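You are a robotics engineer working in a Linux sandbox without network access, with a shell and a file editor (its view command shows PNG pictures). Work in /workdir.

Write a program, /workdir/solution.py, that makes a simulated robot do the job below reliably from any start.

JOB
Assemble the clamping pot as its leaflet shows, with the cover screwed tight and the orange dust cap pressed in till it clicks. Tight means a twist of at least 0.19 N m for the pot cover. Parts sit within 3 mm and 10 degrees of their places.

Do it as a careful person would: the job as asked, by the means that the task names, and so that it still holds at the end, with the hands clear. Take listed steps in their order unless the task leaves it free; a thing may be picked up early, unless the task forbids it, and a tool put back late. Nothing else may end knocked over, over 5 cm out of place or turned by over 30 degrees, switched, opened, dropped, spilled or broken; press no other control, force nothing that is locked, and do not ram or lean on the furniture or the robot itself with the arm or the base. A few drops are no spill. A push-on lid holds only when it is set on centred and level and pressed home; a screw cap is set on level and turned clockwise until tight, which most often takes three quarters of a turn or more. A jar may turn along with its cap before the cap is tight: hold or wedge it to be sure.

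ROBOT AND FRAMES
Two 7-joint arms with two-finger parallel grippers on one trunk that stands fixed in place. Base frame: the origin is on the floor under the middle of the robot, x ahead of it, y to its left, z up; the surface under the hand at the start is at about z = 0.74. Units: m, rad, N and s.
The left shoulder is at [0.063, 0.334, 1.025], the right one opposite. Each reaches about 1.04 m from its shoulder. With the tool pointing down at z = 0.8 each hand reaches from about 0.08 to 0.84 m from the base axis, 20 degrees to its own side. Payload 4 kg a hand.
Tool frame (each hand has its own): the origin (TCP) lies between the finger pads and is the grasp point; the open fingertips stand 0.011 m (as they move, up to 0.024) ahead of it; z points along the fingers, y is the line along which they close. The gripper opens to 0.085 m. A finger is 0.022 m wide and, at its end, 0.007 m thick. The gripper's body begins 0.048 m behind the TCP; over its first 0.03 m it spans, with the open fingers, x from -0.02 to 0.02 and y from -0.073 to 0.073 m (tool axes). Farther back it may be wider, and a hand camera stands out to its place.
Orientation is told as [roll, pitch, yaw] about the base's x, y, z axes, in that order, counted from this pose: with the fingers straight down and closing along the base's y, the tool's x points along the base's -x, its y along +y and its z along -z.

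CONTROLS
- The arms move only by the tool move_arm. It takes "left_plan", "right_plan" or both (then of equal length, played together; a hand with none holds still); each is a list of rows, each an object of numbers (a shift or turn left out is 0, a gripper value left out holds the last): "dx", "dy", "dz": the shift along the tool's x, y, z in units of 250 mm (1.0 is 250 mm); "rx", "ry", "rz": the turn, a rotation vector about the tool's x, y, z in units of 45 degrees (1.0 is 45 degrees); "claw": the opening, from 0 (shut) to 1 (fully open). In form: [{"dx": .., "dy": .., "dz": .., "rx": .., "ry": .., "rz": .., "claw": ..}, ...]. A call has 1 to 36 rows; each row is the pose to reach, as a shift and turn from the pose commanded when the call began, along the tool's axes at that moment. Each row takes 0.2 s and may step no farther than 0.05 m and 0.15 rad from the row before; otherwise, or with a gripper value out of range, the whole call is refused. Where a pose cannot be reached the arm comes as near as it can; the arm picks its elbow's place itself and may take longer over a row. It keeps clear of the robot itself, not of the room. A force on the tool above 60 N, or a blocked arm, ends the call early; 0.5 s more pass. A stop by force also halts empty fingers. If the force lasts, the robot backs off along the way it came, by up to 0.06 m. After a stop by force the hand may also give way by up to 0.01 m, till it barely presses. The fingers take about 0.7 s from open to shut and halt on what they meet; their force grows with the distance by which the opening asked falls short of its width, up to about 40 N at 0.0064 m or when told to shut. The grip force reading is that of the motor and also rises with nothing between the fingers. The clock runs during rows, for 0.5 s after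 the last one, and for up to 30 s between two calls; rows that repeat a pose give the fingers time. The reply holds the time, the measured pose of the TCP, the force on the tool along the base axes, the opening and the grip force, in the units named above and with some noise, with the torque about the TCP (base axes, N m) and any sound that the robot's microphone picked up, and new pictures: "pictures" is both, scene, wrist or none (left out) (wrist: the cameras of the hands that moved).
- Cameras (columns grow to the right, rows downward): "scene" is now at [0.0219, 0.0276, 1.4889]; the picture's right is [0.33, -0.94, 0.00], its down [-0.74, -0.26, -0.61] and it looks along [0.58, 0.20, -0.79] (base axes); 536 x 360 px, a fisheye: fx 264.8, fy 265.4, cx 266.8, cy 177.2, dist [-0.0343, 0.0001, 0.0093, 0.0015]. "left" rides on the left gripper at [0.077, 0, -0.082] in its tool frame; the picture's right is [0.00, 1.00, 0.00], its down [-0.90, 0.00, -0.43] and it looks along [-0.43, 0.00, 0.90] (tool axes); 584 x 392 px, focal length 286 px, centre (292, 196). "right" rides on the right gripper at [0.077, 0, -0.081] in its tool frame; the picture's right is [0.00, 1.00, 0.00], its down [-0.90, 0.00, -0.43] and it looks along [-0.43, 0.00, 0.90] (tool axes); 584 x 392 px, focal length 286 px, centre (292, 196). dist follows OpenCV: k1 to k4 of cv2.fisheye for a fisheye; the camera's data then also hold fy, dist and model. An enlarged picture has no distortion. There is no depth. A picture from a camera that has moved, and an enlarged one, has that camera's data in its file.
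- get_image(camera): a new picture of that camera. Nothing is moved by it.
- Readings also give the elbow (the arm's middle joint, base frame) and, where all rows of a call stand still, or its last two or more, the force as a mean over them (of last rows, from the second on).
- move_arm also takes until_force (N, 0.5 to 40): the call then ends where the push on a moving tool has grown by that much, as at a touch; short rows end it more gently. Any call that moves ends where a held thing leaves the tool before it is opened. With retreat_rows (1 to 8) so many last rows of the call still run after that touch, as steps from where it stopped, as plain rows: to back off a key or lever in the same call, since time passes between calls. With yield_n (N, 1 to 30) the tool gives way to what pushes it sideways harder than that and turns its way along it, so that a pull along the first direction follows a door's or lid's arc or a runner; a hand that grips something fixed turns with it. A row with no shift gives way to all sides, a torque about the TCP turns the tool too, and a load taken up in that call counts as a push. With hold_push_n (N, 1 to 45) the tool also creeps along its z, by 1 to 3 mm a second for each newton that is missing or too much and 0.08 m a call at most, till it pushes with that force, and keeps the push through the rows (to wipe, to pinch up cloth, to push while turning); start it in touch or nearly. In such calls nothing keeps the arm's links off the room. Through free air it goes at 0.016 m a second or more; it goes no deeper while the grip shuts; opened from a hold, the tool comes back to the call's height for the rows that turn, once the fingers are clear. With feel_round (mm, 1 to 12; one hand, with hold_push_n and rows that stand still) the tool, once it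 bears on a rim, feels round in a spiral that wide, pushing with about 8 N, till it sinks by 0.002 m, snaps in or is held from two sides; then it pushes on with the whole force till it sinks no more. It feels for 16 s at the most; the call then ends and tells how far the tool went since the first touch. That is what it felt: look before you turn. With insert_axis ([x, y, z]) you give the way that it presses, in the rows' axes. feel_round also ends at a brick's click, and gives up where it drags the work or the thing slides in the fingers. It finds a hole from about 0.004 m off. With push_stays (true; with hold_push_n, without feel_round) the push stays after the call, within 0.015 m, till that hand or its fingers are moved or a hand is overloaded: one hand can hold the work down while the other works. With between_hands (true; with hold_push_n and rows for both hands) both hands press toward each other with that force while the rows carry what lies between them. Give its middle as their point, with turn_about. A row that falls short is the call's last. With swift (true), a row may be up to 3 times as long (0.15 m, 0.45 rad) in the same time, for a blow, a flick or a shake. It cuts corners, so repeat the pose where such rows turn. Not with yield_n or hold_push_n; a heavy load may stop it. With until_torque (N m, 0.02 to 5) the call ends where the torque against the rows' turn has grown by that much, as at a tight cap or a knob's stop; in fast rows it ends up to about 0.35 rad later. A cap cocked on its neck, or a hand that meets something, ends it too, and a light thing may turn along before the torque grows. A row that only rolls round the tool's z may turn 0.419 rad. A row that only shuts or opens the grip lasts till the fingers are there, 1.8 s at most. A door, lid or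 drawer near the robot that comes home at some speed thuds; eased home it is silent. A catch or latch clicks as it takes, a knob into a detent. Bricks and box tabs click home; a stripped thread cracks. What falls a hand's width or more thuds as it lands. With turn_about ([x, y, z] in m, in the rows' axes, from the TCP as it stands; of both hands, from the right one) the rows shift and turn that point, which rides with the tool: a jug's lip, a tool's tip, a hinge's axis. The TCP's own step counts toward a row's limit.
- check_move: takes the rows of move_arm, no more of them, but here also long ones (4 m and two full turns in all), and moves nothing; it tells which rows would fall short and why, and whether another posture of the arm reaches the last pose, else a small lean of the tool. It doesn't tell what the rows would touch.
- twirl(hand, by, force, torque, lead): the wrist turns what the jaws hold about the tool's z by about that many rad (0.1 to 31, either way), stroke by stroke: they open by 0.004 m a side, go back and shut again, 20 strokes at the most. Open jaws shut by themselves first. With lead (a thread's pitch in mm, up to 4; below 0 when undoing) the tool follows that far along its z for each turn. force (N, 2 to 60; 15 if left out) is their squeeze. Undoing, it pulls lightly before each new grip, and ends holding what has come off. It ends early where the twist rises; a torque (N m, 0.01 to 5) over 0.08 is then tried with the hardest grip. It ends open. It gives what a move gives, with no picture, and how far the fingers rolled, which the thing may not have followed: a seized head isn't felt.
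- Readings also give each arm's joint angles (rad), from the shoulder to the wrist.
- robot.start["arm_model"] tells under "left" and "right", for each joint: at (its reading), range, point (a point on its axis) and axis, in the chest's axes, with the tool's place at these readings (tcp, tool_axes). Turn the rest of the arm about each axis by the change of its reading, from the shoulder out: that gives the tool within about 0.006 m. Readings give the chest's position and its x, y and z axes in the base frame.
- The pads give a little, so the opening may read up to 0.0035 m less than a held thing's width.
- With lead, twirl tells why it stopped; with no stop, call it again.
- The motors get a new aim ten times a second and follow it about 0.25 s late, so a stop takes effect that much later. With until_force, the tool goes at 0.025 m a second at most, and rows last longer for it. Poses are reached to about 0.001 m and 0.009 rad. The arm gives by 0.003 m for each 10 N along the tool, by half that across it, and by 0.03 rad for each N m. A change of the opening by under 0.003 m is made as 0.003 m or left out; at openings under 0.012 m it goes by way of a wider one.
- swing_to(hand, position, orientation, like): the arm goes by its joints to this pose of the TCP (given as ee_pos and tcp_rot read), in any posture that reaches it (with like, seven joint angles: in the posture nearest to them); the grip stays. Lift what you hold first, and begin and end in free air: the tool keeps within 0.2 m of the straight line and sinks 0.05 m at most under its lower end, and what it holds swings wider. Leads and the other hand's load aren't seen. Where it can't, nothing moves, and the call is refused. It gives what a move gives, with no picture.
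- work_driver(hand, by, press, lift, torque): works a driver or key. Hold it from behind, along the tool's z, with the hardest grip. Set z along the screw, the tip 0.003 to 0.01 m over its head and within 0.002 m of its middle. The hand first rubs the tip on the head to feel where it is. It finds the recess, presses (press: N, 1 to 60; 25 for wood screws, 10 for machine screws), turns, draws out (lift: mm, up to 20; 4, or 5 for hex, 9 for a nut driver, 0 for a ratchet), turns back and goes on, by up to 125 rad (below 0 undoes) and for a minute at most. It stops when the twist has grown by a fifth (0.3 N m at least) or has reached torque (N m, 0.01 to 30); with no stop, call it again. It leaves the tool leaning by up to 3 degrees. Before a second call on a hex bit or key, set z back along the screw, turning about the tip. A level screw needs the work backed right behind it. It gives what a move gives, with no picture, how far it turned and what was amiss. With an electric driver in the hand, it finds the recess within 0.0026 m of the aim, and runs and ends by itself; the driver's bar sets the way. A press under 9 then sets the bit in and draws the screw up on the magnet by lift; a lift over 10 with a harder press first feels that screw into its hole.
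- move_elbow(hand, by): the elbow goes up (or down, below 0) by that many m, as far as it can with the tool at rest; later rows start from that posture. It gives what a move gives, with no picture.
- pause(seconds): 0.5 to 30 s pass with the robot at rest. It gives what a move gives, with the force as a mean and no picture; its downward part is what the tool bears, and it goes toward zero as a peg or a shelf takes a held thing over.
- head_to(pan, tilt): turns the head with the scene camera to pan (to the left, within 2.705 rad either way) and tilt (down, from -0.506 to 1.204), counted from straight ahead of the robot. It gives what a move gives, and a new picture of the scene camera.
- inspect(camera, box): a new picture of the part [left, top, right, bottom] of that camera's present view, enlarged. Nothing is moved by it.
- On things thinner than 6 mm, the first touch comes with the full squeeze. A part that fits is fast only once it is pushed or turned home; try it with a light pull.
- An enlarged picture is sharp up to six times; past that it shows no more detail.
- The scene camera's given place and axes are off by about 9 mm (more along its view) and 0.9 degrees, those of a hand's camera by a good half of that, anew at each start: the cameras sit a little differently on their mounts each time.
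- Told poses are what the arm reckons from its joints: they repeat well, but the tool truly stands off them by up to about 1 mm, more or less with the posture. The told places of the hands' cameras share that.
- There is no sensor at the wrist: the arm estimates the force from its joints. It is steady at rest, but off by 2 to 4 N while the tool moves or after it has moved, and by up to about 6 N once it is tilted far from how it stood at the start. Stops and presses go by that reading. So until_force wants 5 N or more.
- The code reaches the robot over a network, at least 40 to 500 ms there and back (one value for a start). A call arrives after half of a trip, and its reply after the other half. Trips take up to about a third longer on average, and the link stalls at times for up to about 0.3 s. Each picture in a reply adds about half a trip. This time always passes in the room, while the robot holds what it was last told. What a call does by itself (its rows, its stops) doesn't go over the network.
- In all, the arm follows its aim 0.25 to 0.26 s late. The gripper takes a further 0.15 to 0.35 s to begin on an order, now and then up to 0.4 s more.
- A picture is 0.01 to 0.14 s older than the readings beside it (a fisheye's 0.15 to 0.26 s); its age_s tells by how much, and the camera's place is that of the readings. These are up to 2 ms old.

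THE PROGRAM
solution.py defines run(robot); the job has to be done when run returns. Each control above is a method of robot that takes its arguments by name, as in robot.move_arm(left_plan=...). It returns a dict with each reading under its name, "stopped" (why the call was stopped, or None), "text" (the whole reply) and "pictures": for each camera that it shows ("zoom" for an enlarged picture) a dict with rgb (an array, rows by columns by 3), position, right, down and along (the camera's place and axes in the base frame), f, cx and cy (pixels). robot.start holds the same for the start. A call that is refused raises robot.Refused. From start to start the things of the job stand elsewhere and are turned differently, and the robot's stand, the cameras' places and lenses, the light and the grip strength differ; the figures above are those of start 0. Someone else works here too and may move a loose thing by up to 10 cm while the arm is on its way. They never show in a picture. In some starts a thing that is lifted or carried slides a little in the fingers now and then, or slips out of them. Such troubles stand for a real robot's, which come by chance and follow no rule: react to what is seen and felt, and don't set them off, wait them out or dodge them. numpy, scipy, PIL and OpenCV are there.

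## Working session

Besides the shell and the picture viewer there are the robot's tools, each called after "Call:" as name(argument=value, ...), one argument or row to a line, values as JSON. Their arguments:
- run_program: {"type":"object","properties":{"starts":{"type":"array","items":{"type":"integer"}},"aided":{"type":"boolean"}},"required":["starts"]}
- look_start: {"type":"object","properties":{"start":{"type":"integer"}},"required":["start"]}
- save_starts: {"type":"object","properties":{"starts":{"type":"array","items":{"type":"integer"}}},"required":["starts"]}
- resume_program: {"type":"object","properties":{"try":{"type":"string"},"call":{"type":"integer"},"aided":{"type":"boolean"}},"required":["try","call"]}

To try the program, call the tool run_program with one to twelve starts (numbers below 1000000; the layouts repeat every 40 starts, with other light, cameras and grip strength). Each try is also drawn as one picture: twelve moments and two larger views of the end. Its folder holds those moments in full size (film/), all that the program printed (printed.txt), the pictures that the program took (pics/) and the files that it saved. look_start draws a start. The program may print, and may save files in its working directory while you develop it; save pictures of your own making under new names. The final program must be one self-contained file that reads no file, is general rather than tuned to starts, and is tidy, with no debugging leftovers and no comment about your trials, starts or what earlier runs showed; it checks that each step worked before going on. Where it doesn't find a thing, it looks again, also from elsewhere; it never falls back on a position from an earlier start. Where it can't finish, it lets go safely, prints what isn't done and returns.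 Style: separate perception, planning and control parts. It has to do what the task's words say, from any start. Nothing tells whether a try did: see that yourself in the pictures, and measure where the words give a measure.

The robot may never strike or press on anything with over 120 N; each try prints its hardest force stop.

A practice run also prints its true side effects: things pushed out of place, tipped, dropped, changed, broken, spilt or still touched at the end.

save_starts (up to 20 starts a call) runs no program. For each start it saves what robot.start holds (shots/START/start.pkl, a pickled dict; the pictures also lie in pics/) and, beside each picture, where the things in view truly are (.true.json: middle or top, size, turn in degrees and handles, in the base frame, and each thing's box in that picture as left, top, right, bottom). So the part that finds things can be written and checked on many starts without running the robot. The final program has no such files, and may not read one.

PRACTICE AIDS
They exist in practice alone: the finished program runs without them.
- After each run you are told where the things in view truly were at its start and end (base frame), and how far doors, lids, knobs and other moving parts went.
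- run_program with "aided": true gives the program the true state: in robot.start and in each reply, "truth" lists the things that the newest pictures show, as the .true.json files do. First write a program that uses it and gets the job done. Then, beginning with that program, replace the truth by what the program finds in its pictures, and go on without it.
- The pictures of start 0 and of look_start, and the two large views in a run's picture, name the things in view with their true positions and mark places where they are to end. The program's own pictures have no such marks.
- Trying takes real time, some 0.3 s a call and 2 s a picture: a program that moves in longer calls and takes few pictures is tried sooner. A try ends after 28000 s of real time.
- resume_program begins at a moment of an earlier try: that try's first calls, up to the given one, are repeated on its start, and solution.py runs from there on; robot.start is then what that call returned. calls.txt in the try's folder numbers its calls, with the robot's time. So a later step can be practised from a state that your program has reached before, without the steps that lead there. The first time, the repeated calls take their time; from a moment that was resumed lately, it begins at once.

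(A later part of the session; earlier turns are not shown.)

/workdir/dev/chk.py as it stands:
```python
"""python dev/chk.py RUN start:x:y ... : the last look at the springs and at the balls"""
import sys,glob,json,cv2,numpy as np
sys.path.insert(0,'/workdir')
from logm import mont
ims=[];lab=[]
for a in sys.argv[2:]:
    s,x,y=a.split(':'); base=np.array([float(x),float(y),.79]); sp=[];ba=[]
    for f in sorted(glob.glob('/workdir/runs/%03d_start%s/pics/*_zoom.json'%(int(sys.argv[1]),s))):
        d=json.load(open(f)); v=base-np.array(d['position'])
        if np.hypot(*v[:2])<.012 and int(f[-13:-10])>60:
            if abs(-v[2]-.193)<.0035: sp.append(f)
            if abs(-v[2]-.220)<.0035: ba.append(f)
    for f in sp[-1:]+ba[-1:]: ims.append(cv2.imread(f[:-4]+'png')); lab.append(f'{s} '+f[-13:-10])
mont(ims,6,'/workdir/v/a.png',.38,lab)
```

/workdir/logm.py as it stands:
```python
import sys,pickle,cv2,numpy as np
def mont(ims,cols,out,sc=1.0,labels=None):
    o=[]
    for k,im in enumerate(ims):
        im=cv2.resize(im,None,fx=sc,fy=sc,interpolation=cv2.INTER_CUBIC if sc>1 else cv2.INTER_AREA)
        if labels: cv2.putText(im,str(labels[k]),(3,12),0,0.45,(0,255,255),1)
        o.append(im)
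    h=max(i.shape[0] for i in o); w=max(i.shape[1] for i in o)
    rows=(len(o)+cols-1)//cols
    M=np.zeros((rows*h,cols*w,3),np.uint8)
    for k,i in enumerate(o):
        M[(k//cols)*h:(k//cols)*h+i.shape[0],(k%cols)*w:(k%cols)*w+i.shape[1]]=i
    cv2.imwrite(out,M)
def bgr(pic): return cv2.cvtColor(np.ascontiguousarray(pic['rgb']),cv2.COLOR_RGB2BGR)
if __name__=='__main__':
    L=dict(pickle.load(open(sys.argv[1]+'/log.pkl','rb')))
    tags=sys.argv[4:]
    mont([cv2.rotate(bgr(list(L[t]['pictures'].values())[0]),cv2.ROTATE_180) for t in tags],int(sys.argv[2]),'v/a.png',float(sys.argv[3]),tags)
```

Call:
run_program(
  starts=[293,294,295,296,297,298,299,300,301,302,303,304],
)

```text
start 293: the program ran to its end; ended at 741 s after 367 calls; force stops 0; side effects: none; picture: runs/075_start293/film.png
truly, at the start (base frame, m): die spring middle [0.731, 0.298, 0.751], turned 127.0 degrees; die spring middle [0.737, 0.168, 0.751], turned -56.0 degrees; die spring middle [0.515, 0.282, 0.759], turned 170.0 degrees; die spring middle [0.738, 0.053, 0.746], turned -90.0 degrees; pot piston middle [0.65, 0.336, 0.752], turned -41.0 degrees; ball cage middle [0.474, 0.056, 0.753], turned 126.0 degrees; steel ball middle [0.713, 0.212, 0.754], turned -92.0 degrees; steel ball middle [0.461, 0.213, 0.754], turned 76.0 degrees; steel ball middle [0.534, 0.178, 0.754], turned -164.0 degrees; pot cover middle [0.59, -0.297, 0.783], turned -104.0 degrees; dust cap middle [0.57, -0.183, 0.759], turned 113.0 degrees; clamping pot base middle [0.6, -0.03, 0.772], turned -90.0 degrees; pot kit board middle [0.57, -0.03, 0.75], turned -90.0 degrees; sliding jaw middle [0.66, 0.478, 0.751], turned 92.0 degrees; fixed jaw middle [0.66, 0.542, 0.751],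 turned 92.0 degrees; clamping knob middle [0.747, 0.458, 0.758], turned -90.0 degrees
truly, at the end (base frame, m): die spring middle [0.585, -0.045, 0.772], turned 177.0 degrees; die spring middle [0.616, -0.015, 0.772], turned -6.0 degrees; die spring middle [0.585, -0.015, 0.772], turned 140.0 degrees; pot piston middle [0.6, -0.03, 0.791], turned -112.0 degrees; ball cage middle [0.6, -0.03, 0.799], turned 150.0 degrees; steel ball middle [0.59, -0.012, 0.804], turned -89.0 degrees; steel ball middle [0.59, -0.048, 0.804], turned 78.0 degrees; steel ball middle [0.62, -0.03, 0.804], turned -164.0 degrees; pot cover middle [0.6, -0.03, 0.795], turned -95.0 degrees; dust cap middle [0.6, -0.03, 0.834], turned 114.0 degrees; fixed jaw middle [0.66, 0.542, 0.751], turned 92.0 degrees; sliding jaw middle [0.66, 0.478, 0.751], turned 92.0 degrees
Done: find the base on its board.
Done: put the four springs into the base.
Done: put the piston on the post.
Done: put the cage on the piston.
Done: put the three balls into the cage.
Done: screw the cover tight.
Done: press the dust cap in.

start 294: the program ran to its end; ended at 774 s after 320 calls; force stops 0; side effects: none; picture: runs/075_start294/film.png
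truly, at the start (base frame, m): die spring middle [0.695, 0.08, 0.759], turned -104.0 degrees; die spring middle [0.636, 0.065, 0.759], turned 8.0 degrees; die spring middle [0.606, 0.093, 0.759], turned 27.0 degrees; die spring middle [0.69, 0.287, 0.759], turned 73.0 degrees; pot piston middle [0.49, 0.173, 0.756], turned 72.0 degrees; ball cage middle [0.52, 0.082, 0.753], turned -116.0 degrees; steel ball middle [0.736, 0.19, 0.746], turned -175.0 degrees; steel ball middle [0.654, 0.232, 0.766], turned 64.0 degrees; steel ball middle [0.576, 0.336, 0.746], turned 125.0 degrees; pot cover middle [0.425, -0.187, 0.783], turned -158.0 degrees; dust cap middle [0.542, -0.151, 0.761], turned 62.0 degrees; clamping pot base middle [0.6, -0.03, 0.772], turned -90.0 degrees; pot kit board middle [0.57, -0.03, 0.75], turned -90.0 degrees; sliding jaw middle [0.66, 0.478, 0.751], turned 92.0 degrees; clamping knob middle [0.747, 0.458, 0.758], turned -90.0 degrees; fixed jaw middle [0.66, 0.542, 0.751], turned 92.0 degrees
truly, at the end (base frame, m): die spring middle [0.585, -0.044, 0.772], turned -43.0 degrees; die spring middle [0.615, -0.016, 0.772], turned 79.0 degrees; die spring middle [0.586, -0.015, 0.772], turned 7.0 degrees; die spring middle [0.615, -0.045, 0.772], turned 24.0 degrees; pot piston middle [0.6, -0.03, 0.791], turned 71.0 degrees; ball cage middle [0.6, -0.03, 0.799], turned -91.0 degrees; steel ball middle [0.591, -0.012, 0.804], turned 175.0 degrees; steel ball middle [0.59, -0.047, 0.804], turned 59.0 degrees; steel ball middle [0.621, -0.03, 0.804], turned 115.0 degrees; pot cover middle [0.6, -0.03, 0.795], turned -158.0 degrees; dust cap middle [0.6, -0.03, 0.834], turned 62.0 degrees; fixed jaw middle [0.66, 0.542, 0.751], turned 92.0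 degrees; sliding jaw middle [0.66, 0.478, 0.751], turned 92.0 degrees
Done: find the base on its board.
Done: put the four springs into the base.
Done: put the piston on the post.
Done: put the cage on the piston.
Done: put the three balls into the cage.
Done: screw the cover tight.
Done: press the dust cap in.

start 295: the program ran to its end; ended at 783 s after 381 calls; force stops 0; side effects: none; picture: runs/075_start295/film.png
truly, at the start (base frame, m): die spring middle [0.578, 0.335, 0.751], turned -139.0 degrees; die spring middle [0.682, 0.123, 0.746], turned 90.0 degrees; die spring middle [0.486, 0.067, 0.759], turned 68.0 degrees; die spring middle [0.694, 0.237, 0.751], turned -91.0 degrees; pot piston middle [0.667, 0.294, 0.756], turned -88.0 degrees; ball cage middle [0.471, 0.254, 0.753], turned 169.0 degrees; steel ball middle [0.511, 0.134, 0.754], turned 150.0 degrees; steel ball middle [0.543, 0.245, 0.766], turned -112.0 degrees; steel ball middle [0.646, 0.241, 0.754], turned -25.0 degrees; pot cover middle [0.561, -0.261, 0.783], turned 59.0 degrees; dust cap middle [0.401, -0.193, 0.759], turned 93.0 degrees; sliding jaw middle [0.61, 0.478, 0.751], turned 92.0 degrees; clamping knob middle [0.697, 0.458, 0.758], turned -90.0 degrees; clamping pot base middle [0.55, -0.03, 0.772], turned -90.0 degrees; pot kit board middle [0.52, -0.03, 0.75], turned -90.0 degrees; fixed jaw middle [0.61, 0.542, 0.751], turned 92.0 degrees
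truly, at the end (base frame, m): die spring middle [0.535, -0.046, 0.772], turned -89.0 degrees; die spring middle [0.565, -0.045, 0.772], turned 50.0 degrees; die spring middle [0.565, -0.015, 0.772], turned 141.0 degrees; die spring middle [0.535, -0.015, 0.772], turned -119.0 degrees; pot piston middle [0.55, -0.03, 0.791], turned -100.0 degrees; ball cage middle [0.551, -0.03, 0.799], turned 150.0 degrees; steel ball middle [0.571, -0.031, 0.804], turned 149.0 degrees; steel ball middle [0.541, -0.013, 0.804], turned -108.0 degrees; steel ball middle [0.54, -0.048, 0.804], turned -27.0 degrees; pot cover middle [0.55, -0.03, 0.795], turned 59.0 degrees; dust cap middle [0.55, -0.03, 0.834], turned 93.0 degrees; fixed jaw middle [0.61, 0.542, 0.751], turned 92.0 degrees; sliding jaw middle [0.61, 0.478, 0.751], turned 92.0 degrees
Done: find the base on its board.
Done: put the four springs into the base.
Done: put the piston on the post.
Done: put the cage on the piston.
Done: put the three balls into the cage.
Done: screw the cover tight.
Done: press the dust cap in.

start 296: the program ran to its end; ended at 757 s after 373 calls; force stops 0; side effects: none; picture: runs/075_start296/film.png
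truly, at the start (base frame, m): die spring middle [0.483, -0.028, 0.759], turned -127.0 degrees; die spring middle [0.511, -0.042, 0.759], turned -74.0 degrees; die spring middle [0.739, 0.183, 0.746], turned 92.0 degrees; die spring middle [0.654, -0.03, 0.759], turned 57.0 degrees; pot piston middle [0.536, 0.166, 0.756], turned 115.0 degrees; ball cage middle [0.631, 0.211, 0.753], turned 155.0 degrees; steel ball middle [0.568, 0.07, 0.754], turned -167.0 degrees; steel ball middle [0.531, 0.096, 0.754], turned 8.0 degrees; steel ball middle [0.682, 0.052, 0.754], turned 142.0 degrees; pot cover middle [0.666, -0.251, 0.783], turned 112.0 degrees; dust cap middle [0.544, -0.247, 0.759], turned 42.0 degrees; clamping pot base middle [0.6, -0.13, 0.772], turned -90.0 degrees; pot kit board middle [0.57, -0.13, 0.75], turned -90.0 degrees; sliding jaw middle [0.66, 0.378, 0.751], turned 92.0 degrees; fixed jaw middle [0.66, 0.442, 0.751], turned 92.0 degrees; clamping knob middle [0.747, 0.358, 0.758], turned -90.0 degrees
truly, at the end (base frame, m): die spring middle [0.585, -0.145, 0.772], turned -127.0 degrees; die spring middle [0.586, -0.115, 0.772], turned -134.0 degrees; die spring middle [0.615, -0.144, 0.772], turned 70.0 degrees; die spring middle [0.616, -0.115, 0.772], turned 66.0 degrees; pot piston middle [0.6, -0.13, 0.791], turned 114.0 degrees; ball cage middle [0.601, -0.13, 0.799], turned 150.0 degrees; steel ball middle [0.591, -0.113, 0.804], turned 173.0 degrees; steel ball middle [0.59, -0.148, 0.804], turned 16.0 degrees; pot cover middle [0.6, -0.13, 0.795], turned 111.0 degrees; dust cap middle [0.6, -0.13, 0.834], turned 42.0 degrees; fixed jaw middle [0.66, 0.442, 0.751], turned 92.0 degrees
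Done: find the base on its board.
Done: put the four springs into the base.
Done: put the piston on the post.
Setback: the cage is no longer where it was
Done: put the cage on the piston.
Done: put the three balls into the cage.
Done: screw the cover tight.
Done: press the dust cap in.

start 297: the program ran to its end; ended at 798 s after 374 calls; force stops 0; side effects: none; picture: runs/075_start297/film.png
truly, at the start (base frame, m): die spring middle [0.504, 0.331, 0.746], turned 0.0 degrees; die spring middle [0.523, 0.147, 0.759], turned 88.0 degrees; die spring middle [0.539, 0.05, 0.759], turned -99.0 degrees; die spring middle [0.563, 0.296, 0.759], turned -52.0 degrees; pot piston middle [0.434, 0.208, 0.756], turned -28.0 degrees; ball cage middle [0.466, 0.105, 0.753], turned 178.0 degrees; steel ball middle [0.543, 0.325, 0.746], turned 52.0 degrees; steel ball middle [0.501, 0.173, 0.754], turned 81.0 degrees; steel ball middle [0.442, 0.288, 0.754], turned -93.0 degrees; pot cover middle [0.398, -0.148, 0.783], turned -88.0 degrees; dust cap middle [0.644, -0.205, 0.759], turned 84.0 degrees; clamping pot base middle [0.55, -0.03, 0.772], turned -90.0 degrees; pot kit board middle [0.52, -0.03, 0.75], turned -90.0 degrees; sliding jaw middle [0.61, 0.478, 0.751], turned 92.0 degrees; fixed jaw middle [0.61, 0.542, 0.751], turned 92.0 degrees; clamping knob middle [0.697, 0.458, 0.758], turned -90.0 degrees
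truly, at the end (base frame, m): die spring middle [0.566, -0.045, 0.772], turned -85.0 degrees; die spring middle [0.535, -0.015, 0.772], turned 67.0 degrees; die spring middle [0.566, -0.015, 0.772], turned -34.0 degrees; die spring middle [0.535, -0.045, 0.772], turned -1.0 degrees; pot piston middle [0.55, -0.03, 0.791], turned -29.0 degrees; ball cage middle [0.551, -0.03, 0.799], turned 150.0 degrees; steel ball middle [0.541, -0.047, 0.804], turned 89.0 degrees; steel ball middle [0.571, -0.03, 0.804], turned 81.0 degrees; steel ball middle [0.541, -0.013, 0.804], turned -94.0 degrees; pot cover middle [0.55, -0.03, 0.795], turned -88.0 degrees; dust cap middle [0.55, -0.03, 0.835], turned 85.0 degrees; fixed jaw middle [0.61, 0.542, 0.751], turned 92.0 degrees; sliding jaw middle [0.61, 0.478, 0.751], turned 92.0 degrees
Done: find the base on its board.
Done: put the four springs into the base.
Done: put the piston on the post.
Done: put the cage on the piston.
Done: put the three balls into the cage.
Done: screw the cover tight.
Done: press the dust cap in.

start 298: the program ran to its end; ended at 802 s after 389 calls; force stops 0; side effects: none; picture: runs/075_start298/film.png
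truly, at the start (base frame, m): die spring middle [0.595, 0.116, 0.763], turned -29.0 degrees; die spring middle [0.685, 0.137, 0.746], turned 90.0 degrees; die spring middle [0.413, 0.292, 0.759], turned 137.0 degrees; die spring middle [0.514, 0.055, 0.759], turned 126.0 degrees; pot piston middle [0.482, 0.269, 0.756], turned 70.0 degrees; ball cage middle [0.416, 0.11, 0.753], turned 108.0 degrees; steel ball middle [0.485, 0.184, 0.754], turned 127.0 degrees; steel ball middle [0.562, 0.276, 0.754], turned 21.0 degrees; steel ball middle [0.542, 0.33, 0.746], turned 27.0 degrees; pot cover middle [0.565, -0.277, 0.783], turned -11.0 degrees; dust cap middle [0.395, -0.15, 0.759], turned -54.0 degrees; sliding jaw middle [0.61, 0.478, 0.751], turned 92.0 degrees; fixed jaw middle [0.61, 0.542, 0.751], turned 92.0 degrees; clamping knob middle [0.697, 0.458, 0.758], turned -90.0 degrees; clamping pot base middle [0.55, -0.03, 0.772], turned -90.0 degrees; aluminium billet middle [0.701, 0.54, 0.757], turned 2.0 degrees
truly, at the end (base frame, m): die spring middle [0.535, -0.015, 0.772], turned -50.0 degrees; die spring middle [0.565, -0.045, 0.772], turned 177.0 degrees; die spring middle [0.535, -0.045, 0.772], turned -173.0 degrees; pot piston middle [0.55, -0.03, 0.791], turned 70.0 degrees; ball cage middle [0.551, -0.03, 0.799], turned 150.0 degrees; steel ball middle [0.541, -0.013, 0.804], turned 127.0 degrees; steel ball middle [0.541, -0.048, 0.804], turned 21.0 degrees; steel ball middle [0.571, -0.03, 0.804], turned 35.0 degrees; pot cover middle [0.55, -0.03, 0.795], turned -11.0 degrees; dust cap middle [0.55, -0.03, 0.835], turned -53.0 degrees; fixed jaw middle [0.61, 0.542, 0.751], turned 92.0 degrees; sliding jaw middle [0.61, 0.478, 0.751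], turned 92.0 degrees
Done: find the base on its board.
Done: put the four springs into the base.
Done: put the piston on the post.
Done: put the cage on the piston.
Done: put the three balls into the cage.
Done: screw the cover tight.
Done: press the dust cap in.

start 299: the program ran to its end; ended at 756 s after 318 calls; force stops 0; side effects: none; picture: runs/075_start299/film.png
truly, at the start (base frame, m): die spring middle [0.496, 0.293, 0.759], turned 170.0 degrees; die spring middle [0.654, 0.123, 0.759], turned -123.0 degrees; die spring middle [0.604, 0.282, 0.759], turned 47.0 degrees; die spring middle [0.652, 0.196, 0.759], turned 121.0 degrees; pot piston middle [0.425, 0.211, 0.756], turned 136.0 degrees; ball cage middle [0.402, 0.08, 0.753], turned 125.0 degrees; steel ball middle [0.63, 0.072, 0.754], turned -98.0 degrees; steel ball middle [0.509, 0.191, 0.754], turned 2.0 degrees; steel ball middle [0.549, 0.06, 0.754], turned -147.0 degrees; pot cover middle [0.536, -0.259, 0.783], turned 96.0 degrees; dust cap middle [0.379, -0.2, 0.759], turned 100.0 degrees; pot kit board middle [0.52, -0.03, 0.75], turned -90.0 degrees; clamping pot base middle [0.55, -0.03, 0.772], turned -90.0 degrees; sliding jaw middle [0.61, 0.478, 0.751], turned 92.0 degrees; clamping knob middle [0.697, 0.458, 0.758], turned -90.0 degrees; fixed jaw middle [0.61, 0.542, 0.751], turned 92.0 degrees
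truly, at the end (base frame, m): die spring middle [0.565, -0.045, 0.772], turned 130.0 degrees; die spring middle [0.565, -0.016, 0.772], turned -64.0 degrees; die spring middle [0.535, -0.045, 0.772], turned 17.0 degrees; die spring middle [0.535, -0.015, 0.772], turned 91.0 degrees; pot piston middle [0.55, -0.03, 0.791], turned 135.0 degrees; ball cage middle [0.55, -0.03, 0.799], turned 150.0 degrees; steel ball middle [0.54, -0.013, 0.804], turned -97.0 degrees; steel ball middle [0.54, -0.048, 0.804], turned 0.0 degrees; steel ball middle [0.57, -0.031, 0.804], turned -151.0 degrees; pot cover middle [0.55, -0.03, 0.795], turned 95.0 degrees; dust cap middle [0.55, -0.03, 0.834], turned 101.0 degrees; fixed jaw middle [0.61, 0.542, 0.751], turned 92.0 degrees; sliding jaw middle [0.61, 0.478, 0.751], turned 92.0 degrees
Done: find the base on its board.
Done: put the four springs into the base.
Done: put the piston on the post.
Done: put the cage on the piston.
Done: put the three balls into the cage.
Done: screw the cover tight.
Done: press the dust cap in.

start 300: the program ran to its end; ended at 1589 s after 842 calls; force stops 0; side effects: none; picture: runs/075_start300/film.png
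truly, at the start (base frame, m): die spring middle [0.588, -0.037, 0.759], turned 168.0 degrees; die spring middle [0.567, 0.038, 0.759], turned -114.0 degrees; die spring middle [0.569, 0.156, 0.759], turned -172.0 degrees; die spring middle [0.736, 0.021, 0.751], turned -33.0 degrees; pot piston middle [0.498, 0.137, 0.756], turned -11.0 degrees; ball cage middle [0.524, -0.025, 0.753], turned 51.0 degrees; steel ball middle [0.621, -0.05, 0.754], turned -145.0 degrees; steel ball middle [0.686, -0.077, 0.754], turned -68.0 degrees; steel ball middle [0.494, -0.103, 0.754], turned -94.0 degrees; pot cover middle [0.644, -0.419, 0.783], turned -70.0 degrees; dust cap middle [0.548, -0.318, 0.761], turned 83.0 degrees; clamping pot base middle [0.6, -0.18, 0.772], turned -90.0 degrees; pot kit board middle [0.57, -0.18, 0.75], turned -90.0 degrees; leaflet middle [0.899, -0.349, 0.873], turned -87.0 degrees; sliding jaw middle [0.66, 0.328, 0.751], turned 92.0 degrees
truly, at the end (base frame, m): die spring middle [0.585, -0.165, 0.772], turned 99.0 degrees; die spring middle [0.616, -0.166, 0.772], turned -65.0 degrees; die spring middle [0.615, -0.195, 0.772], turned 107.0 degrees; die spring middle [0.586, -0.195, 0.772], turned -24.0 degrees; pot piston middle [0.6, -0.18, 0.791], turned -21.0 degrees; ball cage middle [0.6, -0.18, 0.799], turned 29.0 degrees; steel ball middle [0.59, -0.196, 0.804], turned -148.0 degrees; steel ball middle [0.59, -0.161, 0.804], turned -95.0 degrees; pot cover middle [0.6, -0.18, 0.795], turned -70.0 degrees; dust cap middle [0.6, -0.18, 0.834], turned 92.0 degrees
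Done: find the base on its board.
Setback: the spring doesn't look as it did from above
Done: put the four springs into the base.
Setback: the part slipped out of the fingers
Done: put the piston on the post.
Done: put the cage on the piston.
Done: put the three balls into the cage.
Done: screw the cover tight.
Done: press the dust cap in.

start 301: the program ran to its end; ended at 676 s after 321 calls; force stops 0; side effects: none; picture: runs/075_start301/film.png
truly, at the start (base frame, m): die spring middle [0.501, 0.247, 0.759], turned -97.0 degrees; die spring middle [0.618, 0.332, 0.751], turned -116.0 degrees; die spring middle [0.747, 0.176, 0.759], turned -122.0 degrees; die spring middle [0.716, 0.29, 0.759], turned 72.0 degrees; pot piston middle [0.597, 0.2, 0.756], turned -75.0 degrees; ball cage middle [0.749, 0.079, 0.753], turned -117.0 degrees; steel ball middle [0.753, 0.257, 0.754], turned -132.0 degrees; steel ball middle [0.793, 0.243, 0.746], turned -143.0 degrees; steel ball middle [0.521, 0.044, 0.754], turned -170.0 degrees; pot cover middle [0.639, -0.298, 0.783], turned -90.0 degrees; dust cap middle [0.592, -0.132, 0.759], turned -32.0 degrees; clamping pot base middle [0.65, -0.03, 0.772], turned -90.0 degrees; pot kit board middle [0.62, -0.03, 0.75], turned -90.0 degrees; sliding jaw middle [0.71, 0.478, 0.751], turned 92.0 degrees; fixed jaw middle [0.71, 0.542, 0.751], turned 92.0 degrees; clamping knob middle [0.797, 0.458, 0.758], turned -90.0 degrees
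truly, at the end (base frame, m): die spring middle [0.636, -0.015, 0.772], turned -127.0 degrees; die spring middle [0.665, -0.046, 0.772], turned -156.0 degrees; die spring middle [0.635, -0.045, 0.772], turned 72.0 degrees; pot piston middle [0.65, -0.03, 0.791], turned -75.0 degrees; ball cage middle [0.65, -0.031, 0.799], turned -90.0 degrees; steel ball middle [0.64, -0.014, 0.804], turned -132.0 degrees; steel ball middle [0.64, -0.048, 0.804], turned -164.0 degrees; steel ball middle [0.67, -0.031, 0.804], turned -170.0 degrees; pot cover middle [0.65, -0.03, 0.795], turned -90.0 degrees; dust cap middle [0.65, -0.03, 0.835], turned -33.0 degrees
Done: find the base on its board.
Done: put the four springs into the base.
Done: put the piston on the post.
Done: put the cage on the piston.
Done: put the three balls into the cage.
Done: screw the cover tight.
Done: press the dust cap in.

start 302: the program ran to its end; ended at 700 s after 341 calls; force stops 0; side effects: none; picture: runs/075_start302/film.png
truly, at the start (base frame, m): die spring middle [0.607, 0.006, 0.759], turned -2.0 degrees; die spring middle [0.41, 0.239, 0.759], turned 139.0 degrees; die spring middle [0.679, 0.201, 0.751], turned -166.0 degrees; die spring middle [0.508, 0.044, 0.759], turned -146.0 degrees; pot piston middle [0.439, 0.034, 0.756], turned 60.0 degrees; ball cage middle [0.493, 0.273, 0.751], turned 113.0 degrees; steel ball middle [0.571, 0.108, 0.754], turned 85.0 degrees; steel ball middle [0.584, 0.165, 0.766], turned 14.0 degrees; steel ball middle [0.401, 0.157, 0.754], turned -100.0 degrees; pot cover middle [0.608, -0.323, 0.783], turned -132.0 degrees; dust cap middle [0.391, -0.284, 0.759], turned 29.0 degrees; clamping pot base middle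 [0.55, -0.08, 0.772], turned -90.0 degrees; pot kit board middle [0.52, -0.08, 0.75], turned -90.0 degrees; sliding jaw middle [0.61, 0.428, 0.751], turned 92.0 degrees; clamping knob middle [0.697, 0.408, 0.758], turned -90.0 degrees; leaflet middle [0.868, -0.211, 0.873], turned -76.0 degrees
truly, at the end (base frame, m): die spring middle [0.566, -0.065, 0.772], turned 68.0 degrees; die spring middle [0.565, -0.096, 0.772], turned 121.0 degrees; die spring middle [0.535, -0.095, 0.772], turned -106.0 degrees; die spring middle [0.536, -0.066, 0.772], turned -156.0 degrees; pot piston middle [0.55, -0.081, 0.791], turned 60.0 degrees; ball cage middle [0.55, -0.081, 0.799], turned 149.0 degrees; steel ball middle [0.54, -0.063, 0.804], turned -121.0 degrees; steel ball middle [0.539, -0.098, 0.804], turned 15.0 degrees; steel ball middle [0.571, -0.081, 0.804], turned -99.0 degrees; pot cover middle [0.55, -0.08, 0.795], turned -133.0 degrees; dust cap middle [0.551, -0.08, 0.835], turned 29.0 degrees; fixed jaw middle [0.61, 0.492, 0.751], turned 92.0 degrees; sliding jaw middle [0.61, 0.428, 0.751], turned 92.0 degrees
Done: find the base on its board.
Done: put the four springs into the base.
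Done: put the piston on the post.
Done: put the cage on the piston.
Done: put the three balls into the cage.
Done: screw the cover tight.
Done: press the dust cap in.

start 303: the program ran to its end; ended at 738 s after 324 calls; force stops 0; side effects: none; picture: runs/075_start303/film.png
truly, at the start (base frame, m): die spring middle [0.629, -0.039, 0.759], turned 78.0 degrees; die spring middle [0.544, 0.217, 0.751], turned 101.0 degrees; die spring middle [0.669, 0.138, 0.759], turned -163.0 degrees; die spring middle [0.733, 0.112, 0.751], turned -98.0 degrees; pot piston middle [0.461, 0.186, 0.756], turned 73.0 degrees; ball cage middle [0.69, 0.2, 0.753], turned -31.0 degrees; steel ball middle [0.601, 0.165, 0.754], turned 149.0 degrees; steel ball middle [0.476, 0.064, 0.754], turned 23.0 degrees; steel ball middle [0.562, 0.1, 0.754], turned 41.0 degrees; pot cover middle [0.575, -0.383, 0.783], turned 70.0 degrees; dust cap middle [0.696, -0.309, 0.759], turned -56.0 degrees; clamping pot base middle [0.6, -0.13, 0.772], turned -90.0 degrees; pot kit board middle [0.57, -0.13, 0.75], turned -90.0 degrees; leaflet middle [0.915, -0.263, 0.873], turned -99.0 degrees
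truly, at the end (base frame, m): die spring middle [0.615, -0.115, 0.772], turned 88.0 degrees; die spring middle [0.615, -0.146, 0.772], turned 69.0 degrees; die spring middle [0.585, -0.115, 0.772], turned -174.0 degrees; die spring middle [0.584, -0.145, 0.772], turned -57.0 degrees; pot piston middle [0.6, -0.13, 0.791], turned 62.0 degrees; ball cage middle [0.601, -0.131, 0.799], turned 30.0 degrees; steel ball middle [0.59, -0.148, 0.804], turned 119.0 degrees; steel ball middle [0.591, -0.113, 0.804], turned 23.0 degrees; steel ball middle [0.621, -0.13, 0.804], turned 47.0 degrees; pot cover middle [0.6, -0.13, 0.795], turned 80.0 degrees; dust cap middle [0.6, -0.13, 0.835], turned -57.0 degrees; fixed jaw middle [0.66, 0.442, 0.751], turned 92.0 degrees
Done: find the base on its board.
Done: put the four springs into the base.
Done: put the piston on the post.
Done: put the cage on the piston.
Done: put the three balls into the cage.
Done: screw the cover tight.
Done: press the dust cap in.

start 304: the program ran to its end; ended at 699 s after 345 calls; force stops 0; side effects: none; picture: runs/075_start304/film.png
truly, at the start (base frame, m): die spring middle [0.589, 0.293, 0.759], turned 122.0 degrees; die spring middle [0.474, 0.294, 0.759], turned 51.0 degrees; die spring middle [0.645, 0.168, 0.759], turned -149.0 degrees; die spring middle [0.666, 0.11, 0.759], turned -173.0 degrees; pot piston middle [0.414, 0.259, 0.756], turned -22.0 degrees; ball cage middle [0.411, 0.165, 0.753], turned -89.0 degrees; steel ball middle [0.593, 0.187, 0.766], turned 123.0 degrees; steel ball middle [0.614, 0.331, 0.746], turned 96.0 degrees; steel ball middle [0.463, 0.126, 0.754], turned 150.0 degrees; pot cover middle [0.59, -0.199, 0.783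], turned -90.0 degrees; dust cap middle [0.616, -0.299, 0.759], turned -25.0 degrees; pot kit board middle [0.52, -0.03, 0.75], turned -90.0 degrees; clamping pot base middle [0.55, -0.03, 0.772], turned -90.0 degrees; sliding jaw middle [0.61, 0.478, 0.751], turned 92.0 degrees; clamping knob middle [0.697, 0.458, 0.758], turned -90.0 degrees; fixed jaw middle [0.61, 0.542, 0.751], turned 92.0 degrees
truly, at the end (base frame, m): die spring middle [0.535, -0.045, 0.772], turned 173.0 degrees; die spring middle [0.566, -0.045, 0.772], turned 21.0 degrees; die spring middle [0.535, -0.015, 0.772], turned -175.0 degrees; die spring middle [0.566, -0.016, 0.772], turned -116.0 degrees; pot piston middle [0.55, -0.03, 0.791], turned -23.0 degrees; ball cage middle [0.55, -0.031, 0.799], turned -91.0 degrees; steel ball middle [0.54, -0.048, 0.804], turned 122.0 degrees; steel ball middle [0.571, -0.031, 0.804], turned 108.0 degrees; steel ball middle [0.54, -0.013, 0.804], turned 149.0 degrees; pot cover middle [0.55, -0.03, 0.795], turned -89.0 degrees; dust cap middle [0.55, -0.03, 0.834], turned -23.0 degrees; fixed jaw middle [0.61, 0.542, 0.751], turned 92.0 degrees; sliding jaw middle [0.61, 0.478, 0.751], turned 92.0 degrees
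Done: find the base on its board.
Done: put the four springs into the base.
Done: put the piston on the post.
Done: put the cage on the piston.
Done: put the three balls into the cage.
Setback: the part slipped out of the fingers
Done: screw the cover tight.
Done: press the dust cap in.
```

```bash
cd /workdir && cmp solution.py /tmp/final_v2.py && wc -l solution.py && ls runs | tail -15 && python dev/chk.py 75 293:.6:-.03 296:.6:-.13 298:.55:-.03 300:.6:-.18 301:.65:-.03; ls runs/075_start300; cat runs/075_start300/printed.txt
```

```text
2100 solution.py
072_start288
073_start264
074_start264
075_start293
075_start294
075_start295
075_start296
075_start297
075_start298
075_start299
075_start300
075_start301
075_start302
075_start303
075_start304
calls.txt
film
film.png
pics
printed.txt
solution.py
Done: find the base on its board.
Setback: the spring doesn't look as it did from above
Done: put the four springs into the base.
Setback: the part slipped out of the fingers
Done: put the piston on the post.
Done: put the cage on the piston.
Done: put the three balls into the cage.
Done: screw the cover tight.
Done: press the dust cap in.
```

```bash
cd /workdir && awk '{print}' runs/075_start300/calls.txt | cut -c1-150 | sed -n '1,900p' | awk 'NR%8==0' | head -120
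```

```text
8 26.8 s move_arm
16 47.5 s move_arm
24 66.7 s move_arm
32 81.6 s move_arm
40 100.1 s move_arm
48 115.7 s inspect
56 128.8 s move_arm
64 142.2 s move_arm
72 156.3 s move_arm
80 169.0 s move_arm
88 183.6 s inspect
96 197.7 s move_arm
104 212.9 s move_arm
112 224.2 s move_arm
120 237.0 s move_arm
128 252.9 s inspect
136 266.0 s move_arm
144 279.6 s move_arm
152 294.9 s move_arm
160 306.2 s move_arm
168 319.5 s move_arm
176 333.4 s move_arm
184 347.2 s move_arm
192 361.8 s move_arm
200 375.8 s move_arm
208 388.8 s move_arm
216 401.9 s move_arm
224 415.7 s move_arm
232 429.7 s move_arm
240 444.1 s move_arm
248 454.5 s move_arm
256 469.0 s inspect
264 483.4 s move_arm
272 495.8 s move_arm
280 510.1 s inspect
288 526.4 s move_arm
296 537.0 s move_arm
304 551.9 s inspect
312 566.6 s move_arm
320 579.0 s move_arm
328 592.6 s inspect
336 605.6 s move_arm
344 619.8 s move_arm
352 634.9 s move_arm
360 646.9 s move_arm
368 660.1 s move_arm
376 673.5 s move_arm
384 687.6 s move_arm
392 701.7 s move_arm
400 714.2 s move_arm
408 728.0 s inspect
416 741.6 s move_arm
424 753.2 s move_arm
432 769.6 s move_arm
440 781.0 s move_arm
448 794.2 s move_arm
456 809.5 s move_arm
464 822.8 s move_arm
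472 835.8 s inspect
480 849.5 s move_arm
488 863.4 s inspect
496 876.5 s move_arm
504 890.4 s move_arm
512 904.3 s inspect
520 917.9 s move_arm
528 932.1 s move_arm
536 948.0 s move_arm
544 961.3 s move_arm
552 974.0 s move_arm
560 988.3 s inspect
568 1001.8 s move_arm
576 1013.5 s move_arm
584 1027.6 s inspect
592 1042.2 s move_arm
600 1054.6 s move_arm
608 1082.7 s move_arm
616 1098.5 s move_arm
624 1114.3 s move_arm
632 1124.9 s move_arm
640 1141.4 s inspect
648 1153.7 s move_arm
656 1171.0 s move_arm
664 1194.2 s move_arm
672 1204.8 s move_arm
680 1219.0 s move_arm
688 1233.8 s inspect
696 1246.1 s move_arm
704 1259.4 s move_arm
712 1272.9 s inspect
720 1285.6 s move_arm
728 1298.5 s move_arm
736 1311.7 s move_arm
744 1324.1 s move_arm
752 1339.5 s move_arm
760 1353.0 s move_arm
768 1366.2 s move_arm
776 1380.0 s move_arm
784 1393.2 s inspect
792 1407.0 s move_arm
800 1421.9 s move_arm
808 1522.5 s inspect
816 1537.6 s move_arm
824 1550.3 s move_arm
832 1566.8 s move_arm
840 1583.3 s inspect
```

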